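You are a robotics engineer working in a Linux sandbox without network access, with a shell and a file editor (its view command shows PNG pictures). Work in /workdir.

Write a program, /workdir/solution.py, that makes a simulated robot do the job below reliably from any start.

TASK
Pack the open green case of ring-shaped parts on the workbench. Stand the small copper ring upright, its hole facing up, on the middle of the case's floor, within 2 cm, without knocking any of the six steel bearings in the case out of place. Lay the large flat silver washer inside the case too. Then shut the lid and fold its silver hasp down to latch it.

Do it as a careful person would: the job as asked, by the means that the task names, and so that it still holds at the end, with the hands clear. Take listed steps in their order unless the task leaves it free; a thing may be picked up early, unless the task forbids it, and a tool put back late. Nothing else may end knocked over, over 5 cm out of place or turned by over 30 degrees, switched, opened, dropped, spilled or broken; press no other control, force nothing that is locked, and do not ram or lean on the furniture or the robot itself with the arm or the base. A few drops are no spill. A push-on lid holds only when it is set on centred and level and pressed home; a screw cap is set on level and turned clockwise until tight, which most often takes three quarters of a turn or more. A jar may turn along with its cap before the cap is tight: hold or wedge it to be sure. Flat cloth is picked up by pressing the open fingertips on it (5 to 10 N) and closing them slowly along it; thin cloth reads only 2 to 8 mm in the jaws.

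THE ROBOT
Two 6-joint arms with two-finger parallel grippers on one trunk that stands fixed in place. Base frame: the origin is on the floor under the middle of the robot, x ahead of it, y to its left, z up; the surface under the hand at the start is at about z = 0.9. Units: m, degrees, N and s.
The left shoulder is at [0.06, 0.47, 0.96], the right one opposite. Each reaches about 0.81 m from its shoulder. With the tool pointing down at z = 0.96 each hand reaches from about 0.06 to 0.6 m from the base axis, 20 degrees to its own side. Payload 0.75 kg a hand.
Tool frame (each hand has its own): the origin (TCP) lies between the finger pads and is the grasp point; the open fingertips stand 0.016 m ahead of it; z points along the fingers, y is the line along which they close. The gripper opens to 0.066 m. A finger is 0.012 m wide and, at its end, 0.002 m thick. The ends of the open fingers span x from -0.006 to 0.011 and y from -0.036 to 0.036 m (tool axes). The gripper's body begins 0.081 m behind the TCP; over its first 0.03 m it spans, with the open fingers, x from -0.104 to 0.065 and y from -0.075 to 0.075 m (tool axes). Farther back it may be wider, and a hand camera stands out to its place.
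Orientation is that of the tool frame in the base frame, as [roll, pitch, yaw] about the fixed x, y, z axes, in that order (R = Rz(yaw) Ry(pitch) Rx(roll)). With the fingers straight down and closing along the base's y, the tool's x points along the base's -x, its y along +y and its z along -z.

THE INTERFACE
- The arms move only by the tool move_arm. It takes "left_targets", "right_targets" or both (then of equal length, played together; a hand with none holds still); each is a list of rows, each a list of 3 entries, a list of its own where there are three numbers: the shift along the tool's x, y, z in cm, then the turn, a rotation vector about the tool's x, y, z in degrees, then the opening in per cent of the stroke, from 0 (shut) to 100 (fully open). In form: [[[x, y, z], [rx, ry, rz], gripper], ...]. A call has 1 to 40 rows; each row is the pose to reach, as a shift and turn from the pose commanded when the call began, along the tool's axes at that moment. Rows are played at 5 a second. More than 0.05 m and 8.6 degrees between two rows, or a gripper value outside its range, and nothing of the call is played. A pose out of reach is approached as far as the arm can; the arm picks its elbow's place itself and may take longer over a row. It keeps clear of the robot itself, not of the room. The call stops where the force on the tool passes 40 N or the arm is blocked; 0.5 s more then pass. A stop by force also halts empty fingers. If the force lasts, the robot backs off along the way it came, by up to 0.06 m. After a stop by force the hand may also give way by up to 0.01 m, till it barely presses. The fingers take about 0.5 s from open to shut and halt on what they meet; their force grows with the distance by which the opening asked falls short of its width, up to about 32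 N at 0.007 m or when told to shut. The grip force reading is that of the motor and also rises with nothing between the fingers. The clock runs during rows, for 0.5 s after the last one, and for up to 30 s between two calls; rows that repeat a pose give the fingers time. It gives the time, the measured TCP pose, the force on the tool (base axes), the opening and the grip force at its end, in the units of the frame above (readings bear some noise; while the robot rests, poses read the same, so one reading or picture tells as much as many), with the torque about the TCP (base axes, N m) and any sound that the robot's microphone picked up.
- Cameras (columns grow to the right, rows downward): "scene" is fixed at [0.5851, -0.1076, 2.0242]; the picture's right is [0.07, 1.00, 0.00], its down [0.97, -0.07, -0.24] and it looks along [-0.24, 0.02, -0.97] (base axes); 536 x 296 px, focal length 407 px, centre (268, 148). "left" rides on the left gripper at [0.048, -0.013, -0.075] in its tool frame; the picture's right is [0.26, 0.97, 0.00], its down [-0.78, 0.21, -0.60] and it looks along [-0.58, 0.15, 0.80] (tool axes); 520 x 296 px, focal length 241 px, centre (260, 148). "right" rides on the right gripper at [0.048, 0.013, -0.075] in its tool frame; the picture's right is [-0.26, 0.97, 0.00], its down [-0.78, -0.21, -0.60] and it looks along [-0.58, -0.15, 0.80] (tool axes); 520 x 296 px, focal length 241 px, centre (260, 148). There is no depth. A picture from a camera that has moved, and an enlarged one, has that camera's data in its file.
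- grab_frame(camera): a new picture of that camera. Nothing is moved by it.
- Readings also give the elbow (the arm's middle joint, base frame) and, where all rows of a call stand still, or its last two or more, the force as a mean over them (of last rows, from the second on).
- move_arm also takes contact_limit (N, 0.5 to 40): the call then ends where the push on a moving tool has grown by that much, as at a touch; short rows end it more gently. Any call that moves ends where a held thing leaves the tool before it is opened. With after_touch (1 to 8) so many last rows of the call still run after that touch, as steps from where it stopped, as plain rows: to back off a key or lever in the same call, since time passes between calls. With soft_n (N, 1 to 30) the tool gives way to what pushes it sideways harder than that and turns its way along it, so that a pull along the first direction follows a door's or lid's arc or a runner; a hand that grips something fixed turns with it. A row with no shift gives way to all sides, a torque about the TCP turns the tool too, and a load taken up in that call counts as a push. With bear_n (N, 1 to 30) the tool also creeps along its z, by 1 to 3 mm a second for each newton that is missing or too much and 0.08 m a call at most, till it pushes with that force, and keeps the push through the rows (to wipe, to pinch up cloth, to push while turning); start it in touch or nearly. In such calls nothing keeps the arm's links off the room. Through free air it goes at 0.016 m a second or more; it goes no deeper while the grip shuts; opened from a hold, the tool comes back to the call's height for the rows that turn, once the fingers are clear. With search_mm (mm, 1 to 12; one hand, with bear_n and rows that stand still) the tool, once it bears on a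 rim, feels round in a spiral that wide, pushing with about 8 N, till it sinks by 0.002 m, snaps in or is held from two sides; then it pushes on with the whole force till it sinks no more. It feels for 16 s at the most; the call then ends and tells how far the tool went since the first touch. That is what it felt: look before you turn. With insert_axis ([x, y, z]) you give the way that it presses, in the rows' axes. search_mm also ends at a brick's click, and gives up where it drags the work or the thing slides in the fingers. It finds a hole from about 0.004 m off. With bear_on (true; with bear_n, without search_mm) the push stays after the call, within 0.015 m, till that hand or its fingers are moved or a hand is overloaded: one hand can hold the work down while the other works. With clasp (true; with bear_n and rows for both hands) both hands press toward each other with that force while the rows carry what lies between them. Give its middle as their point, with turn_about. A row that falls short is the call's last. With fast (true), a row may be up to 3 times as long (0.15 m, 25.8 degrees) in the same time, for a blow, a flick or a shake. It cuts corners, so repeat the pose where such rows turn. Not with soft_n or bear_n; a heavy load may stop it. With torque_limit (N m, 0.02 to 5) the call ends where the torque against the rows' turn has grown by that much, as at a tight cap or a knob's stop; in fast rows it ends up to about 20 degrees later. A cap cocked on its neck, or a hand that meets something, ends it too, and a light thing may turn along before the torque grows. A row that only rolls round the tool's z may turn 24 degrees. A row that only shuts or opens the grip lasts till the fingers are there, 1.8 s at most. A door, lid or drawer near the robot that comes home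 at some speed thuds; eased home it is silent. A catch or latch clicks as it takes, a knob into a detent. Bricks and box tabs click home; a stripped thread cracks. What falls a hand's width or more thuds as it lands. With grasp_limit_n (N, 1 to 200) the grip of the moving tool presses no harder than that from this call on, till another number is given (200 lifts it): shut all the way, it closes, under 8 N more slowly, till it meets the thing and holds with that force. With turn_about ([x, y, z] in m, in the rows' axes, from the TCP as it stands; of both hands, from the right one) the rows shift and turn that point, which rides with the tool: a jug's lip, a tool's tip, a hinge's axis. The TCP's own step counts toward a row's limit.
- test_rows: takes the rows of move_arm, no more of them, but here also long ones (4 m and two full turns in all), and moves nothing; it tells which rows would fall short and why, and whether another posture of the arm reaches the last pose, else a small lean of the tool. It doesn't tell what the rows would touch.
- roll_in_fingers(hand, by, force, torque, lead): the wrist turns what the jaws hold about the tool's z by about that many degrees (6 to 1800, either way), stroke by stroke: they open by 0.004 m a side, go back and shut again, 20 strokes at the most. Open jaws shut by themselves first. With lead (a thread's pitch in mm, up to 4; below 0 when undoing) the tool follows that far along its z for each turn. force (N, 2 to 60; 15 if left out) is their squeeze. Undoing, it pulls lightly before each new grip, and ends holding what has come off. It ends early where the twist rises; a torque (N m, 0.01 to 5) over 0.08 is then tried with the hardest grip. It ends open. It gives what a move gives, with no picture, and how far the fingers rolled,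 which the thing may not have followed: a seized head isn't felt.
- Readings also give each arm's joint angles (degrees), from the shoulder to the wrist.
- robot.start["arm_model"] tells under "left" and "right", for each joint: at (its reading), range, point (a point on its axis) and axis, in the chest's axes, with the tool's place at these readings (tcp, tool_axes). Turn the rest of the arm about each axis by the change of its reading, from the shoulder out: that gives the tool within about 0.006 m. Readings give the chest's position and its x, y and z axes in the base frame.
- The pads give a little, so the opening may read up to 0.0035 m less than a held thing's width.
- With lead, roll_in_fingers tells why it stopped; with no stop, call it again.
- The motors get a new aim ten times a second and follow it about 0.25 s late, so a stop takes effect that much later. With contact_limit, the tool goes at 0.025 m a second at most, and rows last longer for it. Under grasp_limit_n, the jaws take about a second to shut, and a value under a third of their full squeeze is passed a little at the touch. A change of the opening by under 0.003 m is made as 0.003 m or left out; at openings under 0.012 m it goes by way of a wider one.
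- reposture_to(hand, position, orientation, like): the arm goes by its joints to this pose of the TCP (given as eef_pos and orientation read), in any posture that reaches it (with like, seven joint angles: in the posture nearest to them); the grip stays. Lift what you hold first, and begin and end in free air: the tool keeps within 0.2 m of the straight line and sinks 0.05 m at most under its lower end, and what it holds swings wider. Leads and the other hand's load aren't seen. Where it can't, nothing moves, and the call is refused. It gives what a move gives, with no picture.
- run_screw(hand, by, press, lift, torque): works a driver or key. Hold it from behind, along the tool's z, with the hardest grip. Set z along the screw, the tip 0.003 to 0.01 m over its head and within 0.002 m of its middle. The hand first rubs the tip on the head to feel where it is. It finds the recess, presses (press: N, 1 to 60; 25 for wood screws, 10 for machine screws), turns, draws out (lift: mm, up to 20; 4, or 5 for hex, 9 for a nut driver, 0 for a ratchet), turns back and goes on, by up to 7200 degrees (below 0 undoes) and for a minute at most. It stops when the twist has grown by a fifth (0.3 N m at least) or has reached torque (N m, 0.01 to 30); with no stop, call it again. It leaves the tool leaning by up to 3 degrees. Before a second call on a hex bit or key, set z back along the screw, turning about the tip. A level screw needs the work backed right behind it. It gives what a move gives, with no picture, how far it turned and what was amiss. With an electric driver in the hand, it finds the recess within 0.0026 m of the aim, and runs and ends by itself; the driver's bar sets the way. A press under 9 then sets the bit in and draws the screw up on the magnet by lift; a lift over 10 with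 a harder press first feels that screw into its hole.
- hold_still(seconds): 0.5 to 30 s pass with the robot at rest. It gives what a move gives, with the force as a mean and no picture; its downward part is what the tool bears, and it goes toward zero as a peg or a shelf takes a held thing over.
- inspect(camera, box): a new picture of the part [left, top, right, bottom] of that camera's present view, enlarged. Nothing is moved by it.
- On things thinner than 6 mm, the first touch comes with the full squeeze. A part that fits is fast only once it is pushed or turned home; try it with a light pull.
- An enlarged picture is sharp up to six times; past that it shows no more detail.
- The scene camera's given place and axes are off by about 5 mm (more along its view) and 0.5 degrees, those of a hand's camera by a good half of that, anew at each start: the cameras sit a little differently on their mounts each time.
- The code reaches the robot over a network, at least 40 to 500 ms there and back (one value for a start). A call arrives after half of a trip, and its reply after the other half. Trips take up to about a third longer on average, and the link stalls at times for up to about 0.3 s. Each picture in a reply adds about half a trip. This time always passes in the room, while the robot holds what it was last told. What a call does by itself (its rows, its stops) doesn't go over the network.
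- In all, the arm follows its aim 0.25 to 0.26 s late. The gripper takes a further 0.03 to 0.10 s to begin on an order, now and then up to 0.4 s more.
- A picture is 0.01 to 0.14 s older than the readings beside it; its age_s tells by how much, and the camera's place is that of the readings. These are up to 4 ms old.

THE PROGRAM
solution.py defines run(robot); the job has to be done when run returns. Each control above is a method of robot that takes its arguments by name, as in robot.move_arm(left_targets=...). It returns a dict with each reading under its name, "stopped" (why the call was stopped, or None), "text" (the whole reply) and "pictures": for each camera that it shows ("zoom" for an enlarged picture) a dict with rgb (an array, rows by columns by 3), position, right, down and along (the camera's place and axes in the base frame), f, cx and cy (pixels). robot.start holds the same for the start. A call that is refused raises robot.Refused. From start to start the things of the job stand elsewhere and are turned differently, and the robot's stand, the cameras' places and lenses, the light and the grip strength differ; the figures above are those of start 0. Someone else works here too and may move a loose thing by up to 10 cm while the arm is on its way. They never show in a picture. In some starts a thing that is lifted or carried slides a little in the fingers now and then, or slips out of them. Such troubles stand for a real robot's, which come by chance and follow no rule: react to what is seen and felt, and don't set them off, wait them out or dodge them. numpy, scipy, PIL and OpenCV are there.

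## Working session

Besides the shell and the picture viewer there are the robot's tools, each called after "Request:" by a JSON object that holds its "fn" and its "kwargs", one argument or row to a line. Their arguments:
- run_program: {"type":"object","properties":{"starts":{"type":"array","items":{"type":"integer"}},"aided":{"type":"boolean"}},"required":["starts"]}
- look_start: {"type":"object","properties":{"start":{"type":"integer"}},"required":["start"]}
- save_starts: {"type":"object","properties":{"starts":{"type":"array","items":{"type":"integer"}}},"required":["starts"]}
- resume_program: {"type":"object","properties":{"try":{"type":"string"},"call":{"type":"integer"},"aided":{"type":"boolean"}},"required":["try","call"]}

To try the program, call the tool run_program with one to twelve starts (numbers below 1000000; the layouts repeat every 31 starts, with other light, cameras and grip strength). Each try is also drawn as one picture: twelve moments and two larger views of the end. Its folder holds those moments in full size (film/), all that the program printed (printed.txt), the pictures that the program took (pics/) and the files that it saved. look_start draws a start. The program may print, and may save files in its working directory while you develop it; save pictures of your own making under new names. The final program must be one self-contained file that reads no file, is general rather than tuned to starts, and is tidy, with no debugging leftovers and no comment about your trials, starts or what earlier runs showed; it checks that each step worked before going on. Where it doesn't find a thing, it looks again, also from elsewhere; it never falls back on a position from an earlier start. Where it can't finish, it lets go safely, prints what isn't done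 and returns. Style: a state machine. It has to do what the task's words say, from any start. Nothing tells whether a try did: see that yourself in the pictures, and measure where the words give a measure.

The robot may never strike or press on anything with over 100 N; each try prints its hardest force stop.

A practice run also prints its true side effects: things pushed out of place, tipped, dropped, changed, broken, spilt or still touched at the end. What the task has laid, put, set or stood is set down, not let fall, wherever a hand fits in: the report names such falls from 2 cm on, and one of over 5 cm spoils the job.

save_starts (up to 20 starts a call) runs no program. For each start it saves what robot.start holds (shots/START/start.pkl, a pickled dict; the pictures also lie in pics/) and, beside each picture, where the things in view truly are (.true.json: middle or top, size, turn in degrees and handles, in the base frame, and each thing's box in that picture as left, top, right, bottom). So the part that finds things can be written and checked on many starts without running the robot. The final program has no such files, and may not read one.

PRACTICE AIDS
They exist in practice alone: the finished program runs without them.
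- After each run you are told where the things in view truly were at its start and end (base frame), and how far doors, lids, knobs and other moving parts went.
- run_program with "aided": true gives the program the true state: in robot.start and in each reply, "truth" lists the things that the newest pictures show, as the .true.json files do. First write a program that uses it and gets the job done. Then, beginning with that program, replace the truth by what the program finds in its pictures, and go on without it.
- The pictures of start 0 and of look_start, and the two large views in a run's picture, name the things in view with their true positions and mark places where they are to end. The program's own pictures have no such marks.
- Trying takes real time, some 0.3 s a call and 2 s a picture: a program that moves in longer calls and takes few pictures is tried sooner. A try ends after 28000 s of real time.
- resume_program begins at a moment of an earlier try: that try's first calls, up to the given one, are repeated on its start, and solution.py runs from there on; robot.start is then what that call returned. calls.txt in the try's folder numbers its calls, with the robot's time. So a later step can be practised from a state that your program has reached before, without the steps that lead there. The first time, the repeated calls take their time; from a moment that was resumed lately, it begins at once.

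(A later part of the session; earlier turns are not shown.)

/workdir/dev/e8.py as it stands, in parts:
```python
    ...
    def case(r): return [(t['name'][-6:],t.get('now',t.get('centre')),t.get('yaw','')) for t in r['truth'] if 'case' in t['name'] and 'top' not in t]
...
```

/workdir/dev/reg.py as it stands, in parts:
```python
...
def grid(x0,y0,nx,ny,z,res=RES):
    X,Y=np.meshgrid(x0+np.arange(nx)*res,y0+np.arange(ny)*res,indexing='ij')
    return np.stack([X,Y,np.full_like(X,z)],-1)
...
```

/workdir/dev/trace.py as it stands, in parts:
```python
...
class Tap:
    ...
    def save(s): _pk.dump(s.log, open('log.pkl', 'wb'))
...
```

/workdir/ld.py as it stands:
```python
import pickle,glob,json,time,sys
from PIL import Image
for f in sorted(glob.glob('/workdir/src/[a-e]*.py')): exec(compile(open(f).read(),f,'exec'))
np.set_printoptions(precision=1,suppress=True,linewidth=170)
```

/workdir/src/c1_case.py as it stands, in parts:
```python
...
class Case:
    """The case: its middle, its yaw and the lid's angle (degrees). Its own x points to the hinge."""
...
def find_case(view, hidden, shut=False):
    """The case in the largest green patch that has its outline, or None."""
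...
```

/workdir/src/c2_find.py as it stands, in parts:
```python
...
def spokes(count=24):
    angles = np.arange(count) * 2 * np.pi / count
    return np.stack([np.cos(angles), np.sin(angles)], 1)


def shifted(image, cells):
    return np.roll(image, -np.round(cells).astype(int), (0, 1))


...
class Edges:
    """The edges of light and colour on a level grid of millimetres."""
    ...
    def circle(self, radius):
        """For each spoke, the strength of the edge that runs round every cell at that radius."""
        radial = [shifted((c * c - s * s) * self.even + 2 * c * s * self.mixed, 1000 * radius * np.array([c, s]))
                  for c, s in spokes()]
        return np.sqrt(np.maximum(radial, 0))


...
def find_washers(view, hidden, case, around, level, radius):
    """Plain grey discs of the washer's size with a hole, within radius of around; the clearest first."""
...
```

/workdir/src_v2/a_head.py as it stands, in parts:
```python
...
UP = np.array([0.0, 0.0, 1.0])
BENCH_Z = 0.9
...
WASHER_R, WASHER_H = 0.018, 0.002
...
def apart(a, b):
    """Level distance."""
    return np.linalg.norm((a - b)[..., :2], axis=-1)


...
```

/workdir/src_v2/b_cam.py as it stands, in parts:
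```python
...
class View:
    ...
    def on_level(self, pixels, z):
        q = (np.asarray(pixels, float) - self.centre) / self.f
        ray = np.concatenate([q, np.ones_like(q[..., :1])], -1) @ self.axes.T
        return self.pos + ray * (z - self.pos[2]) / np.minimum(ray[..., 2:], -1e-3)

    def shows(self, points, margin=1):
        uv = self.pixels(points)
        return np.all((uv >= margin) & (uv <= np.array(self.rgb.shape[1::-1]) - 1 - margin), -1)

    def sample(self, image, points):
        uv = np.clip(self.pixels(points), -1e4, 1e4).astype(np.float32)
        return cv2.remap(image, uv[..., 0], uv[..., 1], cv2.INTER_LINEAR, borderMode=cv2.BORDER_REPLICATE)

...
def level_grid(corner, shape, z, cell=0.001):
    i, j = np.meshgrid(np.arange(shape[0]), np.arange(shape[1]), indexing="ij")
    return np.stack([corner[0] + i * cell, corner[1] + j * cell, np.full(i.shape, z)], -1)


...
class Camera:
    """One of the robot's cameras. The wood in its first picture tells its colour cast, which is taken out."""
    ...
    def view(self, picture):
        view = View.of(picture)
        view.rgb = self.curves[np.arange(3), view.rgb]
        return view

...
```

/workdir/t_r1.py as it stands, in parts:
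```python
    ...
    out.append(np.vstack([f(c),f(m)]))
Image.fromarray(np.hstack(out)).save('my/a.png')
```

View /workdir/runs/048_start905569/film.png

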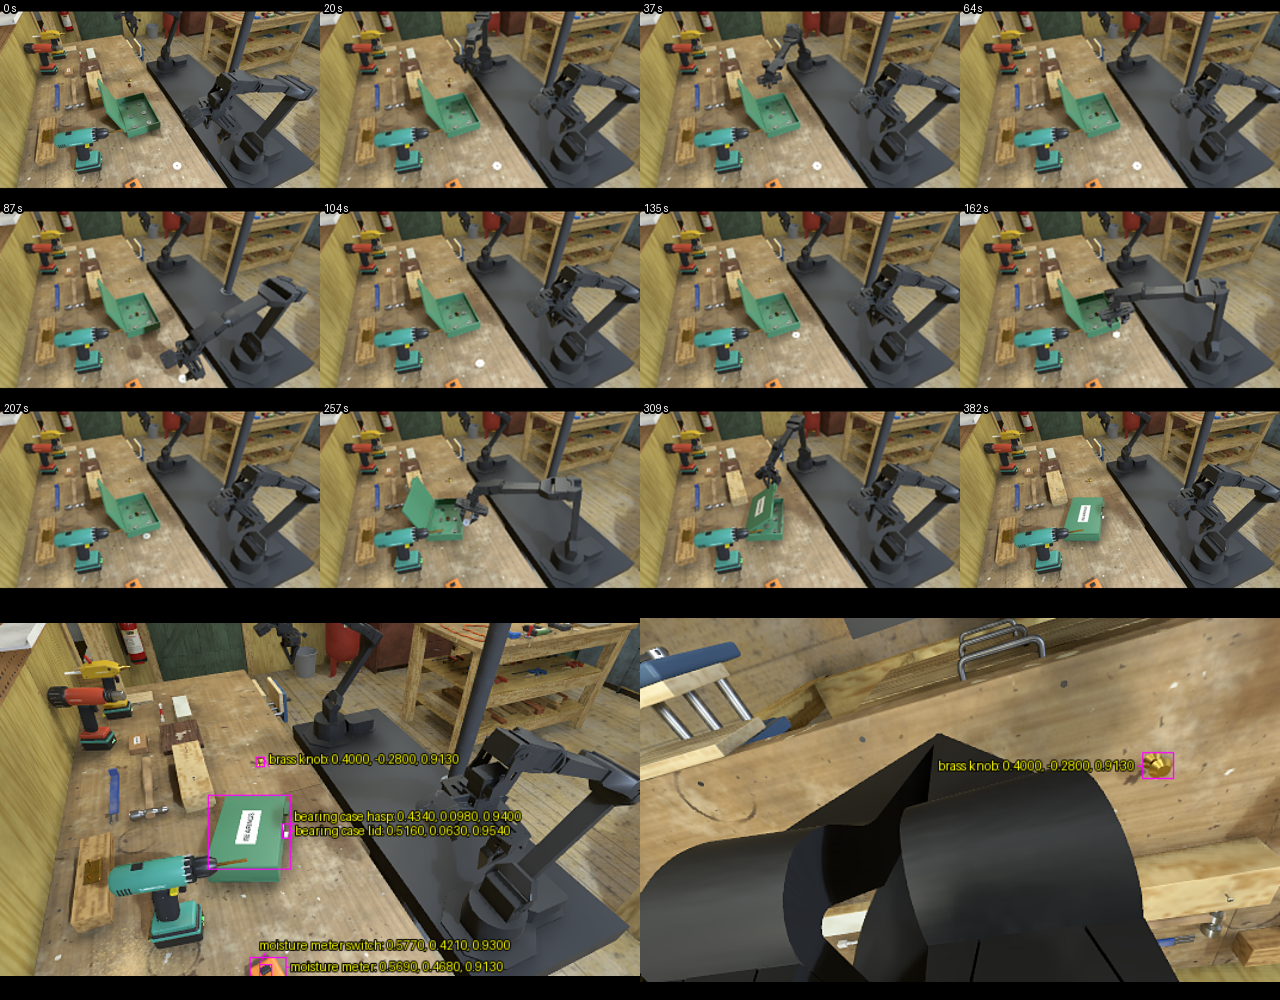

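```bash
cd /workdir && python - <<'P'
from PIL import Image
import numpy as np,cv2,glob
run='runs/048_start905569'
ims=[]
for n in '153 166 170 172 176 187 189 192 203 205 207 215 216 224 234 237'.split():
    p=glob.glob(f'{run}/pics/{n}_*.png')[0]; a=np.array(Image.open(p).convert('RGB')); b=np.zeros((296,536,3),np.uint8); b[:a.shape[0],:a.shape[1]]=a[:296,:536]
    b=cv2.resize(b,None,fx=.7,fy=.7,interpolation=cv2.INTER_AREA); cv2.putText(b,p.split('/')[-1][:-4],(5,15),0,0.5,(255,255,0),1); ims.append(b)
Image.fromarray(np.vstack([np.hstack(ims[i:i+4]) for i in range(0,16,4)])).save('my/a.png')
P
sed -n 118,205p runs/048_start905569/calls.txt | sed 's/ s move_arm/m/;s/ s inspect/i/;s/ s grab_frame/g/;s/ /@/' | tr '\n' ' '
```

```text
118@164.5m 119@164.7g 120@166.4m 121@166.6g 122@168.9m 123@170.3m 124@172.2m 125@174.5m 126@175.4 s reposture_to 127@179.6m 128@179.8i 129@180.2i 130@180.5i 131@181.2i 132@181.9i 133@182.7i 134@183.4i 135@184.2i 136@184.9i 137@185.6i 138@186.0i 139@189.6m 140@189.8g 141@193.9m 142@198.4m 143@198.7g 144@200.5m 145@200.7g 146@202.6m 147@206.7m 148@206.9i 149@207.3i 150@208.0i 151@208.8i 152@209.4i 153@210.3i 154@211.2i 155@211.9i 156@212.6i 157@218.2m 158@218.4g 159@219.9m 160@220.1g 161@221.8m 162@227.2m 163@227.4i 164@228.1i 165@228.8i 166@229.6i 167@230.2i 168@230.9i 169@231.8i 170@232.6i 171@233.4i 172@237.9m 173@238.2g 174@240.3m 175@240.5g 176@242.3m 177@242.6g 178@244.9m 179@246.2m 180@248.2m 181@256.9m 182@261.5m 183@261.8i 184@262.1g 185@265.5m 186@266.7m 187@268.6m 188@270.8m 189@272.9m 190@280.8m 191@281.0i 192@281.7i 193@282.0i 194@282.6i 195@283.0i 196@283.3i 197@283.7i 198@284.0i 199@284.3i 200@284.6i 201@284.9i 202@285.2i 203@285.6i 204@286.0i 205@286.7i 
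```

View /workdir/my/a.png

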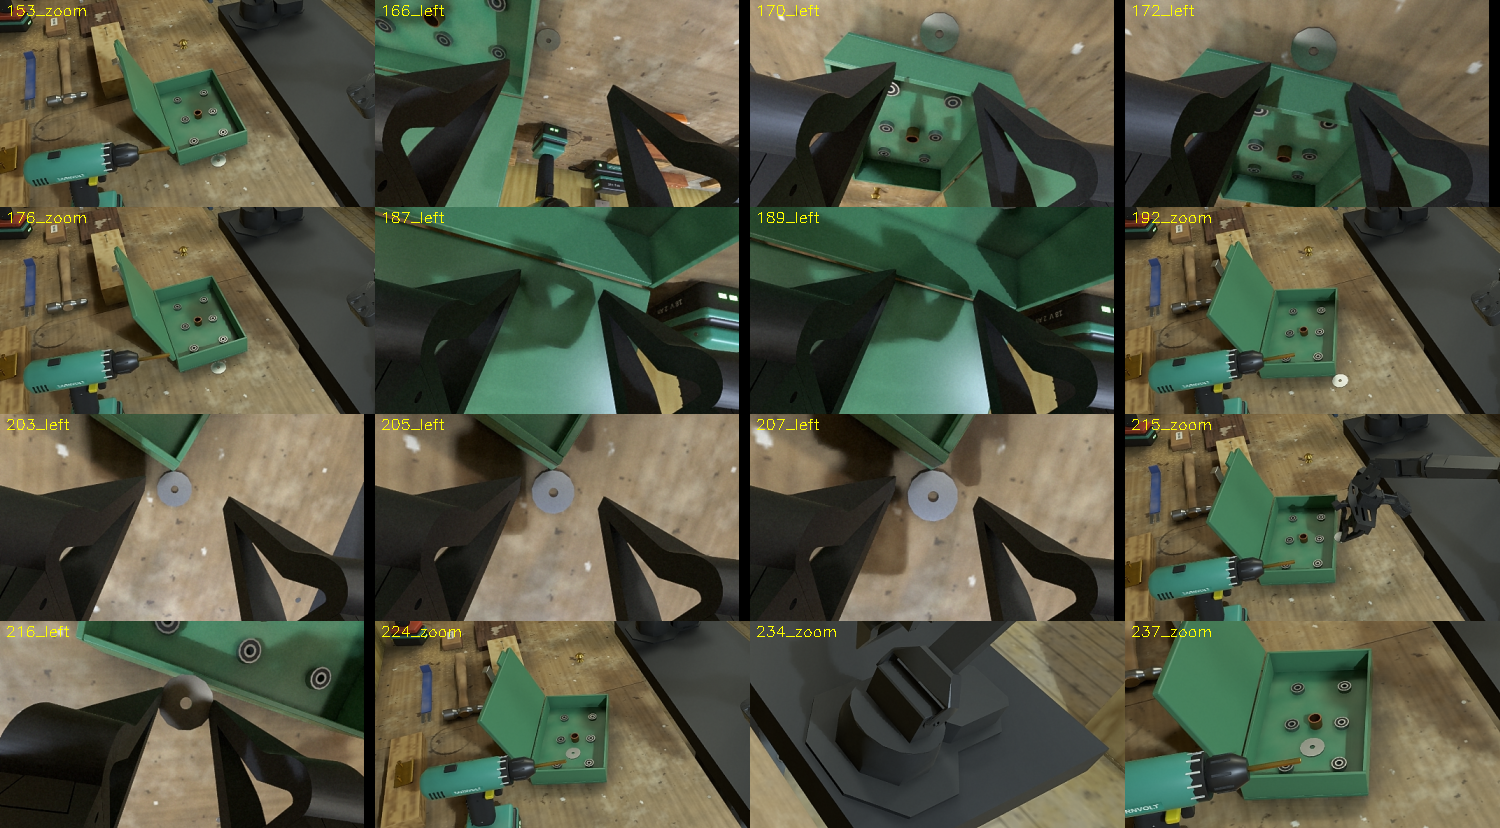

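```bash
cd /workdir && cat > t_rep.py <<'P'
exec(open('/workdir/ld.py').read())
run='runs/048_start905569'
def load(p):
    d=json.load(open(p[:-4]+'.json')); d['rgb']=np.array(Image.open(p).convert('RGB')); return d
class R: pass
r=R(); r.start={'pictures':{c:load(f'{run}/pics/000_{c}.png') for c in('scene','left')}}
cam=Camera(r,'scene'); hand=Camera(r,'left'); f0=cam.first.f; case=None
print(cam.first.pos)
for p in sorted(glob.glob(run+'/pics/*_zoom.png')):
    n=int(p.split('/')[-1][:3])
    if not 86<n<236: continue
    v=cam.view(load(p)); hid=np.zeros(v.rgb.shape[:2],bool); m=v.f/f0
    if m<1.9:
        c=find_case(v,hid); case=c or case; print(n,'case',case.middle[:2]*1000,round(case.yaw,1),round(case.lid)); continue
    mid=v.on_level(np.array(v.rgb.shape[1::-1])/2,BENCH_Z)
    w=find_washers(v,hid,case,case.middle+BENCH_Z*UP,BENCH_Z,0.7) if m<5 else find_washers(v,hid,case,mid,BENCH_Z,0.03)
    if w or m>5: print('  ',n,'x%.0f'%m,mid[:2]*1000 if m>5 else '',[((q.foot*1000).round().astype(int).tolist(),round(float(q.clarity),1)) for q in w])
for n in (166,170,172,187,189):
    d=load(f'{run}/pics/{n}_left.png'); print(n,np.array(d['position'])*1000,np.array(d['along'])*100)
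P
python t_rep.py
```

```text
[0.6 0.8 1.6]
87 case [451.3  59.5] 1.3 109
   88 x6 [368.4 445.5] []
   95 x3  [([439, 369, 900], 19.7), ([600, 111, 900], 1.3)]
   97 x6 [439.9 368.6] [([439, 370, 900], 26.6)]
113 case [451.3  59.5] 1.3 109
   114 x6 [439.9 368.6] []
   117 x3  [([600, 111, 900], 1.3)]
   121 x3  [([401, 220, 900], 14.8), ([600, 111, 900], 1.4)]
   123 x6 [402.4 218.7] [([401, 220, 900], 26.1)]
137 case [451.2  59.4] 1.2 109
   138 x6 [402.4 218.7] [([398, 220, 900], 26.6)]
153 case [451.4  59.8] 1.3 109
   154 x6 [398.9 218.1] [([446, 210, 900], 1.5)]
   157 x3  [([600, 111, 900], 1.2)]
   161 x3  [([445, 210, 900], 6.0)]
   163 x6 [445.3 207.5] []
   164 x6 [601.4 108.4] []
176 case [451.2  59.8] 1.3 109
   179 x3  [([600, 112, 900], 1.3)]
   182 x3  [([446, 210, 900], 5.7), ([600, 112, 900], 1.3)]
   184 x6 [600. 109.] [([600, 111, 900], 1.6)]
192 case [508.   74.3] -18.5 109
   199 x3  [([464, 241, 900], 21.3)]
   201 x6 [465.1 239.6] [([464, 243, 900], 26.6)]
215 case [508.6  73.4] -18.4 109
224 case [508.3  73.7] -18.6 109
   225 x6 [517.8 107.7] [([521, 115, 905], 28.7)]
226 case [508.4  73.6] -18.6 109
   227 x6 [449.7  51.1] []
   232 x3  [([521, 115, 905], 20.2)]
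   233 x3  [([522, 116, 905], 16.2)]
   235 x6 [505.9  67.1] [([520, 115, 905], 8.4)]
166 [ 314.5  201.4 1128.2] [ 76.9  13.6 -62.4]
170 [ 435.1  260.5 1051.1] [ 14.1 -70.7 -69.3]
172 [ 434.8  259.9 1018.4] [ 14.3 -71.  -68.9]
187 [ 509.5  110.1 1014.6] [ 93.7 -10.8 -33.2]
189 [511.9 109.4 996.7] [ 94.5 -11.3 -30.7]
```

```bash
cd /workdir && cat > t_rep2.py <<'P'
exec(open('/workdir/t_rep.py').read().split("for p in sorted")[0].replace("print(cam.first.pos)",""))
case=Case(0.4513,0.0598,1.3,109)
ims=[]
def probe(v,around,tag):
    half=50; grid=level_grid(around-half/1000,(2*half+1,)*2,BENCH_Z+WASHER_H); valid=v.shows(grid)
    e=Edges(v,grid,valid); rim=np.sort(e.circle(0.98*WASHER_R),0)[4:12].mean(0)
    face=np.sqrt(np.median([shifted(e.total,600*WASHER_R*u) for u in spokes(12)],0)); sc=rim/(face+0.006)*valid
    i,j=np.unravel_index(np.argmax(sc),sc.shape); d=apart(grid,grid[i,j])
    print(tag,grid[i,j,:2]*1000,'score %.1f rim %.3f face %.3f hole %.3f red %.2f'%(sc[i,j],rim[i,j],face[i,j],np.sqrt(e.total[d<0.005].mean()),np.median(e.red[valid&(d<WASHER_R-0.003)])))
    ims.append(cv2.resize(v.sample(v.rgb,grid),None,fx=2.4,fy=2.4,interpolation=cv2.INTER_CUBIC))
for n,a in((154,(.44,.21)),(161,(.446,.21)),(163,(.446,.21)),(184,(.6,.111))): probe(cam.view(load(f'{run}/pics/{n}_zoom.png')),np.r_[a,0.9],n)
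for n in (170,172): probe(hand.view(load(f'{run}/pics/{n}_left.png')),np.r_[.446,.2,0.9],n)
Image.fromarray(np.hstack(ims)).save('my/a.png')
P
python t_rep2.py; cat runs/0[34]*/trace.txt | grep -o " plan Plan([0-9.]*" | cut -d'(' -f2 | sort -n | awk '{a[NR]=$1} END{print NR, "median",a[int(NR/2)]; for(i=NR-14;i<=NR;i++) printf a[i]" "; print ""}'; cat runs/04*/trace.txt | grep -E "sightings washer \[P" | grep -oE "None [0-9.]+" | cut -d' ' -f2 | awk '{b=($1<2)?"<2":($1<3)?"2-3":($1<5)?"3-5":($1<8)?"5-8":">8"; c[b]++} END{for(k in c) print k,c[k]}'
```

```text
154 [446. 210.] score 10.7 rim 0.405 face 0.032 hole 0.337 red -0.37
161 [445. 210.] score 5.8 rim 0.216 face 0.031 hole 0.244 red -0.18
163 [446. 210.] score 10.1 rim 0.402 face 0.034 hole 0.346 red -0.36
184 [600. 111.] score 1.7 rim 0.078 face 0.041 hole 0.155 red 0.10
170 [451. 197.] score 4.6 rim 0.201 face 0.038 hole 0.203 red -0.18
172 [450. 197.] score 4.3 rim 0.236 face 0.048 hole 0.251 red -0.22
284 median 2.2
10.0 10.1 10.2 11.1 13.2 13.2 13.5 13.6 13.9 15.1 16.0 16.8 20.2 21.1 23.9 
>8 334
5-8 85
3-5 85
<2 15
2-3 39
```

View /workdir/my/a.png

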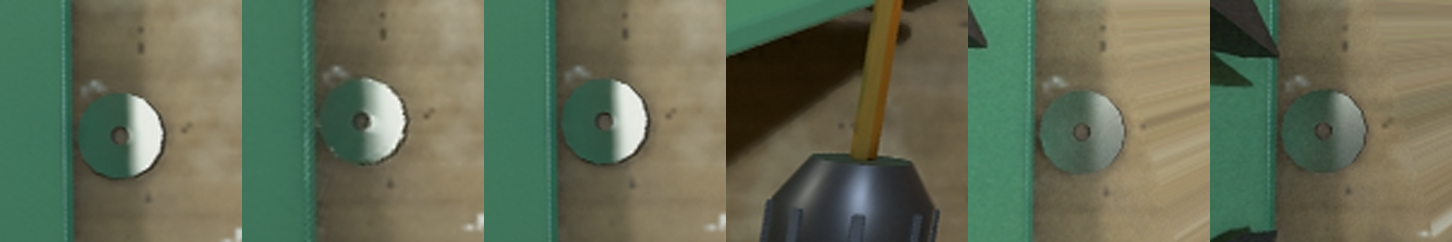

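```bash
cd /workdir && ls && wc -l src/*.py && md5sum solution.py keep_final_v2.py && cat src/a_head.py src/b_cam.py
```

```text
crop.py
dev
final.sh
hasp
keep_final_v1.py
keep_final_v2.py
ld.py
m.py
mk.sh
mont.py
my
pics
replay_hasp.py
runs
shots
sm.py
solution.py
src
src_v1
src_v2
start0
t_all.py
t_b2.py
t_b3.py
t_b4.py
t_b5.py
t_b6.py
t_bear.py
t_c2.py
t_case.py
t_case2.py
t_clut.py
t_col.py
t_draw.py
t_ev.py
t_find.py
t_got.py
t_gr.py
t_gr2.py
t_hasp.py
t_hasp0.py
t_hasp2.py
t_hasp3.py
t_hasp4.py
t_hasp5.py
t_hasp6.py
t_hs.py
t_hs2.py
t_hs3.py
t_lag.py
t_lat.py
t_lid.py
t_ly.py
t_mount.py
t_mount2.py
t_mv.py
t_off.py
t_off2.py
t_off3.py
t_plan.py
t_r1.py
t_reg.py
t_rep.py
t_rep2.py
t_ring0.py
t_shots.py
t_shots2.py
t_slide.py
t_tip.py
t_var.py
tab.py
v.py
verify.py
   84 src/a_head.py
  215 src/b_cam.py
   75 src/c1_case.py
  185 src/c2_find.py
  297 src/d_arm.py
  222 src/e1_plan.py
  506 src/e2_job.py
 1584 total
e8b6ea61ddf07e86741314a52f54ada4  solution.py
e8b6ea61ddf07e86741314a52f54ada4  keep_final_v2.py
"""Pack the bearing case: stand the copper ring in it, add the washer, shut the lid, latch the hasp.

All places are kept in the frame of a top view of the bench that is stitched from the scene camera.
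Each hand finds its true pose in that frame by matching its own camera against the wood's grain.
"""
from dataclasses import dataclass

import cv2
import numpy as np
from scipy.optimize import least_squares
from scipy.spatial.transform import Rotation as Rot

UP = np.array([0.0, 0.0, 1.0])
BENCH_Z = 0.9
WORK_AREA = (0.25, -0.56), (0.70, 0.62)
WOOD_RED, WOOD_YELLOW = 0.10, 0.22

# The parts (m).
RING_R, RING_H = 0.010, 0.016
WASHER_R, WASHER_H = 0.018, 0.002
BEARING_R, BEARING_H, BEARING_COUNT = 0.011, 0.007, 6
CASE_X, CASE_Y, CASE_H, CASE_WALL = 0.085, 0.130, 0.048, 0.007
FLOOR_Z = BENCH_Z + 0.005
LID_T = 0.012
HASP_PIVOT = np.array([-0.088, 0.0, BENCH_Z + 0.057])
HASP_LENGTH = 0.030
HASP_OPEN, HASP_FLUSH = 80, 5.5

# The hand (m, tool axes).
STROKE = 0.066
TIP = np.array([0.0032, 0.0, 0.016])
TIP_HALF = 0.0048
WRIST_BACK = 0.2
TIP_SKIN = 0.002
WRIST_REACH = 0.585
CARRY_Z = BENCH_Z + 0.086
PRESS = 0.006


def unit(v):
    return v / np.linalg.norm(v)


def apart(a, b):
    """Level distance."""
    return np.linalg.norm((a - b)[..., :2], axis=-1)


def turn(axis, degrees):
    return Rot.from_euler(axis, degrees, degrees=True).as_matrix()


def rotvec(R):
    return Rot.from_matrix(R).as_rotvec()


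def rotmat(v):
    return Rot.from_rotvec(v).as_matrix()


def tool_axes(heading, lean):
    """Tool with level jaws; its fingers point down and, by lean, along heading (the tool's -x)."""
    return turn("z", heading) @ turn("y", 180 - lean)


def pointing(fingers, ahead):
    """Tool whose fingers point the given way, with its -x as near to ahead as may be."""
    z = unit(np.array(fingers, float))
    x = unit((z @ ahead) * z - ahead)
    return np.stack([x, np.cross(z, x), z], 1)


def box(xs, ys, zs):
    return np.array([(x, y, z) for x in xs for y in ys for z in zs], float)


def grow(mask, size):
    return cv2.dilate(mask.astype(np.uint8), np.ones((size, size), np.uint8)) > 0


def without_specks(mask, size):
    return cv2.morphologyEx(mask.astype(np.uint8), cv2.MORPH_OPEN, np.ones((size, size), np.uint8)) > 0


# ---------------------------------------------------------------- pictures

class View:
    """A picture with its pinhole camera."""

    def __init__(self, rgb, pos, axes, f, centre):
        self.rgb, self.pos, self.axes, self.f, self.centre = rgb, pos, axes, f, centre

    @classmethod
    def of(cls, pic):
        axes = Rot.from_matrix(np.stack([pic["right"], pic["down"], pic["along"]], 1)).as_matrix()
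        centre = np.array([pic["cx"], pic["cy"]]) - 0.5
        return cls(np.asarray(pic["rgb"], np.uint8), np.array(pic["position"], float), axes, pic["f"], centre)

    def placed(self, pos, axes):
        return View(self.rgb, pos, axes, self.f, self.centre)

    def pixels(self, points):
        q = (np.asarray(points, float) - self.pos) @ self.axes
        return self.centre + self.f * q[..., :2] / np.maximum(q[..., 2:], 1e-3)

    def on_level(self, pixels, z):
        q = (np.asarray(pixels, float) - self.centre) / self.f
        ray = np.concatenate([q, np.ones_like(q[..., :1])], -1) @ self.axes.T
        return self.pos + ray * (z - self.pos[2]) / np.minimum(ray[..., 2:], -1e-3)

    def shows(self, points, margin=1):
        uv = self.pixels(points)
        return np.all((uv >= margin) & (uv <= np.array(self.rgb.shape[1::-1]) - 1 - margin), -1)

    def sample(self, image, points):
        uv = np.clip(self.pixels(points), -1e4, 1e4).astype(np.float32)
        return cv2.remap(image, uv[..., 0], uv[..., 1], cv2.INTER_LINEAR, borderMode=cv2.BORDER_REPLICATE)

    def cover(self, solids):
        """Mask of the pixels that the convex solids hide."""
        mask = np.zeros(self.rgb.shape[:2], np.uint8)
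        for solid in solids:
            uv = np.clip(self.pixels(solid), -5000, 5000).round().astype(np.int32)
            cv2.fillConvexPoly(mask, cv2.convexHull(uv), 1)
        return mask > 0


def level_grid(corner, shape, z, cell=0.001):
    i, j = np.meshgrid(np.arange(shape[0]), np.arange(shape[1]), indexing="ij")
    return np.stack([corner[0] + i * cell, corner[1] + j * cell, np.full(i.shape, z)], -1)


def tones(rgb):
    """Log brightness, red over green and green over blue."""
    r, g, b = np.moveaxis(np.log(rgb.astype(np.float32) + 8), -1, 0)
    return (r + g + b) / 3, r - g, g - b


class Camera:
    """One of the robot's cameras. The wood in its first picture tells its colour cast, which is taken out."""

    def __init__(self, robot, name):
        self.robot, self.name = robot, name
        view = View.of(robot.start["pictures"][name])
        grid = level_grid(WORK_AREA[0], (32, 118), BENCH_Z, 0.01)
        light, red, yellow = (view.sample(tone, grid) for tone in tones(cv2.GaussianBlur(view.rgb, (0, 0), 1)))
        wood, cast = view.shows(grid) & (red > -0.1), np.zeros(3)
        if wood.sum() > 100:
            wood &= light >= np.percentile(light[wood], 30)
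            cast[::2] = np.median(red[wood]) - WOOD_RED, WOOD_YELLOW - np.median(yellow[wood])
        knees = 200 * np.exp(-cast.clip(-0.22, 0.22))
        self.curves = np.round([np.interp(range(256), (0, 200, 255), (0, k, 255)) for k in knees]).astype(np.uint8)
        self.first = self.view(robot.start["pictures"][name])

    def view(self, picture):
        view = View.of(picture)
        view.rgb = self.curves[np.arange(3), view.rgb]
        return view

    def grab(self):
        return self.view(self.robot.grab_frame(camera=self.name)["pictures"][self.name])

    def zoom(self, frame):
        return self.view(self.robot.inspect(camera=self.name, box=frame)["pictures"]["zoom"])


def is_green(rgb):
    _, red, yellow = tones(cv2.GaussianBlur(rgb, (0, 0), 0.7))
    return (red < -0.15) & (yellow > 0.3 * red + 0.05)


def outside_by(view, solids, pixels):
    """Signed distance of the pixels from the joint outline of convex solids."""
    distances = []
    for solid in solids:
        uv = view.pixels(solid)
        hull = uv[cv2.convexHull(uv.astype(np.float32), returnPoints=False)[:, 0]]
        edge = np.roll(hull, -1, 0) - hull
        normal = edge[:, ::-1] * [1, -1] / np.maximum(np.linalg.norm(edge, axis=1, keepdims=True), 1e-9)
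        distances.append((pixels @ normal.T - (hull * normal).sum(1)).max(1))
    return np.min(distances, 0)


def fit_outline(view, pixels, solids_of, guess, steps, slacks):
    """Parameters at which the solids' outline runs through the pixels, and the misses left."""
    x = np.array(guess, float) / steps
    for slack in slacks:
        fit = least_squares(lambda p: outside_by(view, solids_of(p * steps), pixels), x,
                            loss="cauchy", f_scale=slack, max_nfev=25)
        x = fit.x
    return x * steps, np.abs(fit.fun)


def outline_of(mask, fine=1):
    """Outer border of a mask that is fine times the picture's size, without the picture's frame."""
    contours, _ = cv2.findContours(mask.astype(np.uint8), cv2.RETR_EXTERNAL, cv2.CHAIN_APPROX_NONE)
    if not contours:
        return np.zeros((0, 2))
    points = np.concatenate(contours)[:, 0]
    inner = np.all((points > 0) & (points < np.array(mask.shape[::-1]) - 1), 1)
    return (points[inner] + 0.5) / fine - 0.5


def enlarge(image, fine):
    return cv2.resize(image, None, fx=fine, fy=fine, interpolation=cv2.INTER_CUBIC)


def grain(rgb, valid):
    """Fine texture of a top view, free of light and shade."""
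    light, weight = tones(rgb)[0], valid.astype(np.float32)

    def blur(sigma):
        return cv2.GaussianBlur(light * weight, (0, 0), sigma) / (cv2.GaussianBlur(weight, (0, 0), sigma) + 1e-4)
    return np.clip(blur(1.0) - blur(5.0), -0.15, 0.15) * weight


class BenchMap:
    """Top view of the bench, one cell a millimetre."""
    CORNER, SHAPE, PATCH = np.array([0.2, -0.62]), (520, 1240), 12

    def __init__(self):
        self.grid = level_grid(self.CORNER, self.SHAPE, BENCH_Z)
        self.rgb = np.zeros(self.SHAPE + (3,), np.uint8)
        self.seen = np.zeros(self.SHAPE, bool)
        self.grain = np.zeros(self.SHAPE, np.float32)

    def add(self, view, hidden=None):
        new = view.shows(self.grid)
        if hidden is not None:
            new &= view.sample(hidden.astype(np.float32), self.grid) < 0.01
        self.rgb[new] = view.sample(view.rgb, self.grid)[new]
        self.seen |= new

    def finish(self):
        self.grain = grain(self.rgb, self.seen & ~grow(is_green(self.rgb), 7))

    def matches(self, view, free, reach):
        """Pixels of the view, and the places on the bench whose grain they show."""
        half = self.PATCH
        middle = (view.pos[:2] + 0.05 * view.axes[:2, 2] - self.CORNER) * 1000
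        (i0, j0), (i1, j1) = (np.clip(middle + d, 0, self.SHAPE).astype(int) for d in (-200, 200))
        grid = self.grid[i0:i1, j0:j1]
        ray = grid - view.pos
        valid = view.shows(grid) & (view.sample(free.astype(np.float32), grid) > 0.99)
        valid &= -ray[..., 2] > 0.45 * np.linalg.norm(ray, axis=-1)
        seen = grain(view.sample(cv2.GaussianBlur(view.rgb, (0, 0), 0.6), grid), valid)
        filled = cv2.boxFilter(valid.astype(np.float32), -1, (2 * half + 1,) * 2, borderType=cv2.BORDER_CONSTANT)
        pixels, places = [], []
        for i, j in np.argwhere(filled[half:-half:8, half:-half:8] > 0.85) * 8:
            a, b = max(0, i0 + i - reach), max(0, j0 + j - reach)
            window = self.grain[a:i0 + i + 2 * half + reach + 1, b:j0 + j + 2 * half + reach + 1]
            score = cv2.matchTemplate(window, seen[i:i + 2 * half + 1, j:j + 2 * half + 1], cv2.TM_CCOEFF_NORMED)
            peak = sharp_peak(score)
            if peak is not None:
                pixels.append(view.pixels(grid[i + half, j + half]))
                places.append(self.CORNER + (peak + [a + half, b + half]) / 1000)
        return np.reshape(pixels, (-1, 2)), np.reshape(places, (-1, 2))

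    def register(self, view, free, pivot, doubt):
        """Shift and turn about pivot that set the view right, or None; doubt is (m, rad) of the guess."""
        prior = np.diag(1 / np.repeat(doubt, 3) ** 2)
        x = np.zeros(6)

        def moved(x):
            R = rotmat(x[3:])
            return view.placed(pivot + x[:3] + R @ (view.pos - pivot), R @ view.axes)

        def misses(x):
            return moved(x).on_level(pixels, BENCH_Z)[:, :2] - places

        for reach, slacks in ((int(8 + 2500 * doubt[0]), (0.005, 0.003, 0.0015)), (8, (0.0015,)), (4, (0.0007,))):
            pixels, places = self.matches(moved(x), free, reach)
            if len(pixels) < 15:
                return None
            if reach > 8:
                miss = misses(x)
                x[:2] -= miss[np.argmax((np.linalg.norm(miss[:, None] - miss, axis=2) < 0.005).sum(1))]
            for slack in np.repeat(slacks, 4):
                miss = misses(x)
                weight = 0.5 / slack / (1 + (miss ** 2).sum(1, keepdims=True) / slack ** 2)
                J = np.stack([((misses(x + 1e-5 * d) - miss) * weight).ravel() / 1e-5 for d in np.eye(6)], 1)
                x = x - np.linalg.solve(J.T @ J + prior, J.T @ (miss * weight).ravel() + prior @ x)
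        good = np.linalg.norm(misses(x), axis=1) < 0.001
        return x if good.sum() >= 15 and good.mean() > 0.6 else None


def sharp_peak(score):
    """Place of a correlation's peak, if that is high and sharp both ways."""
    i, j = np.unravel_index(np.argmax(score), score.shape)
    if score[i, j] < 0.6 or not (0 < i < score.shape[0] - 1 and 0 < j < score.shape[1] - 1):
        return None
    n = score[i - 1:i + 2, j - 1:j + 2].astype(float)
    mixed = (n[0, 2] + n[2, 0] - n[0, 0] - n[2, 2]) / 4
    bend = np.array([[2 * n[1, 1] - n[0, 1] - n[2, 1], mixed], [mixed, 2 * n[1, 1] - n[1, 0] - n[1, 2]]])
    if np.linalg.eigvalsh(bend)[0] < 0.012:
        return None
    return np.array([i, j]) + np.linalg.solve(bend, [(n[2, 1] - n[0, 1]) / 2, (n[1, 2] - n[1, 0]) / 2])
```

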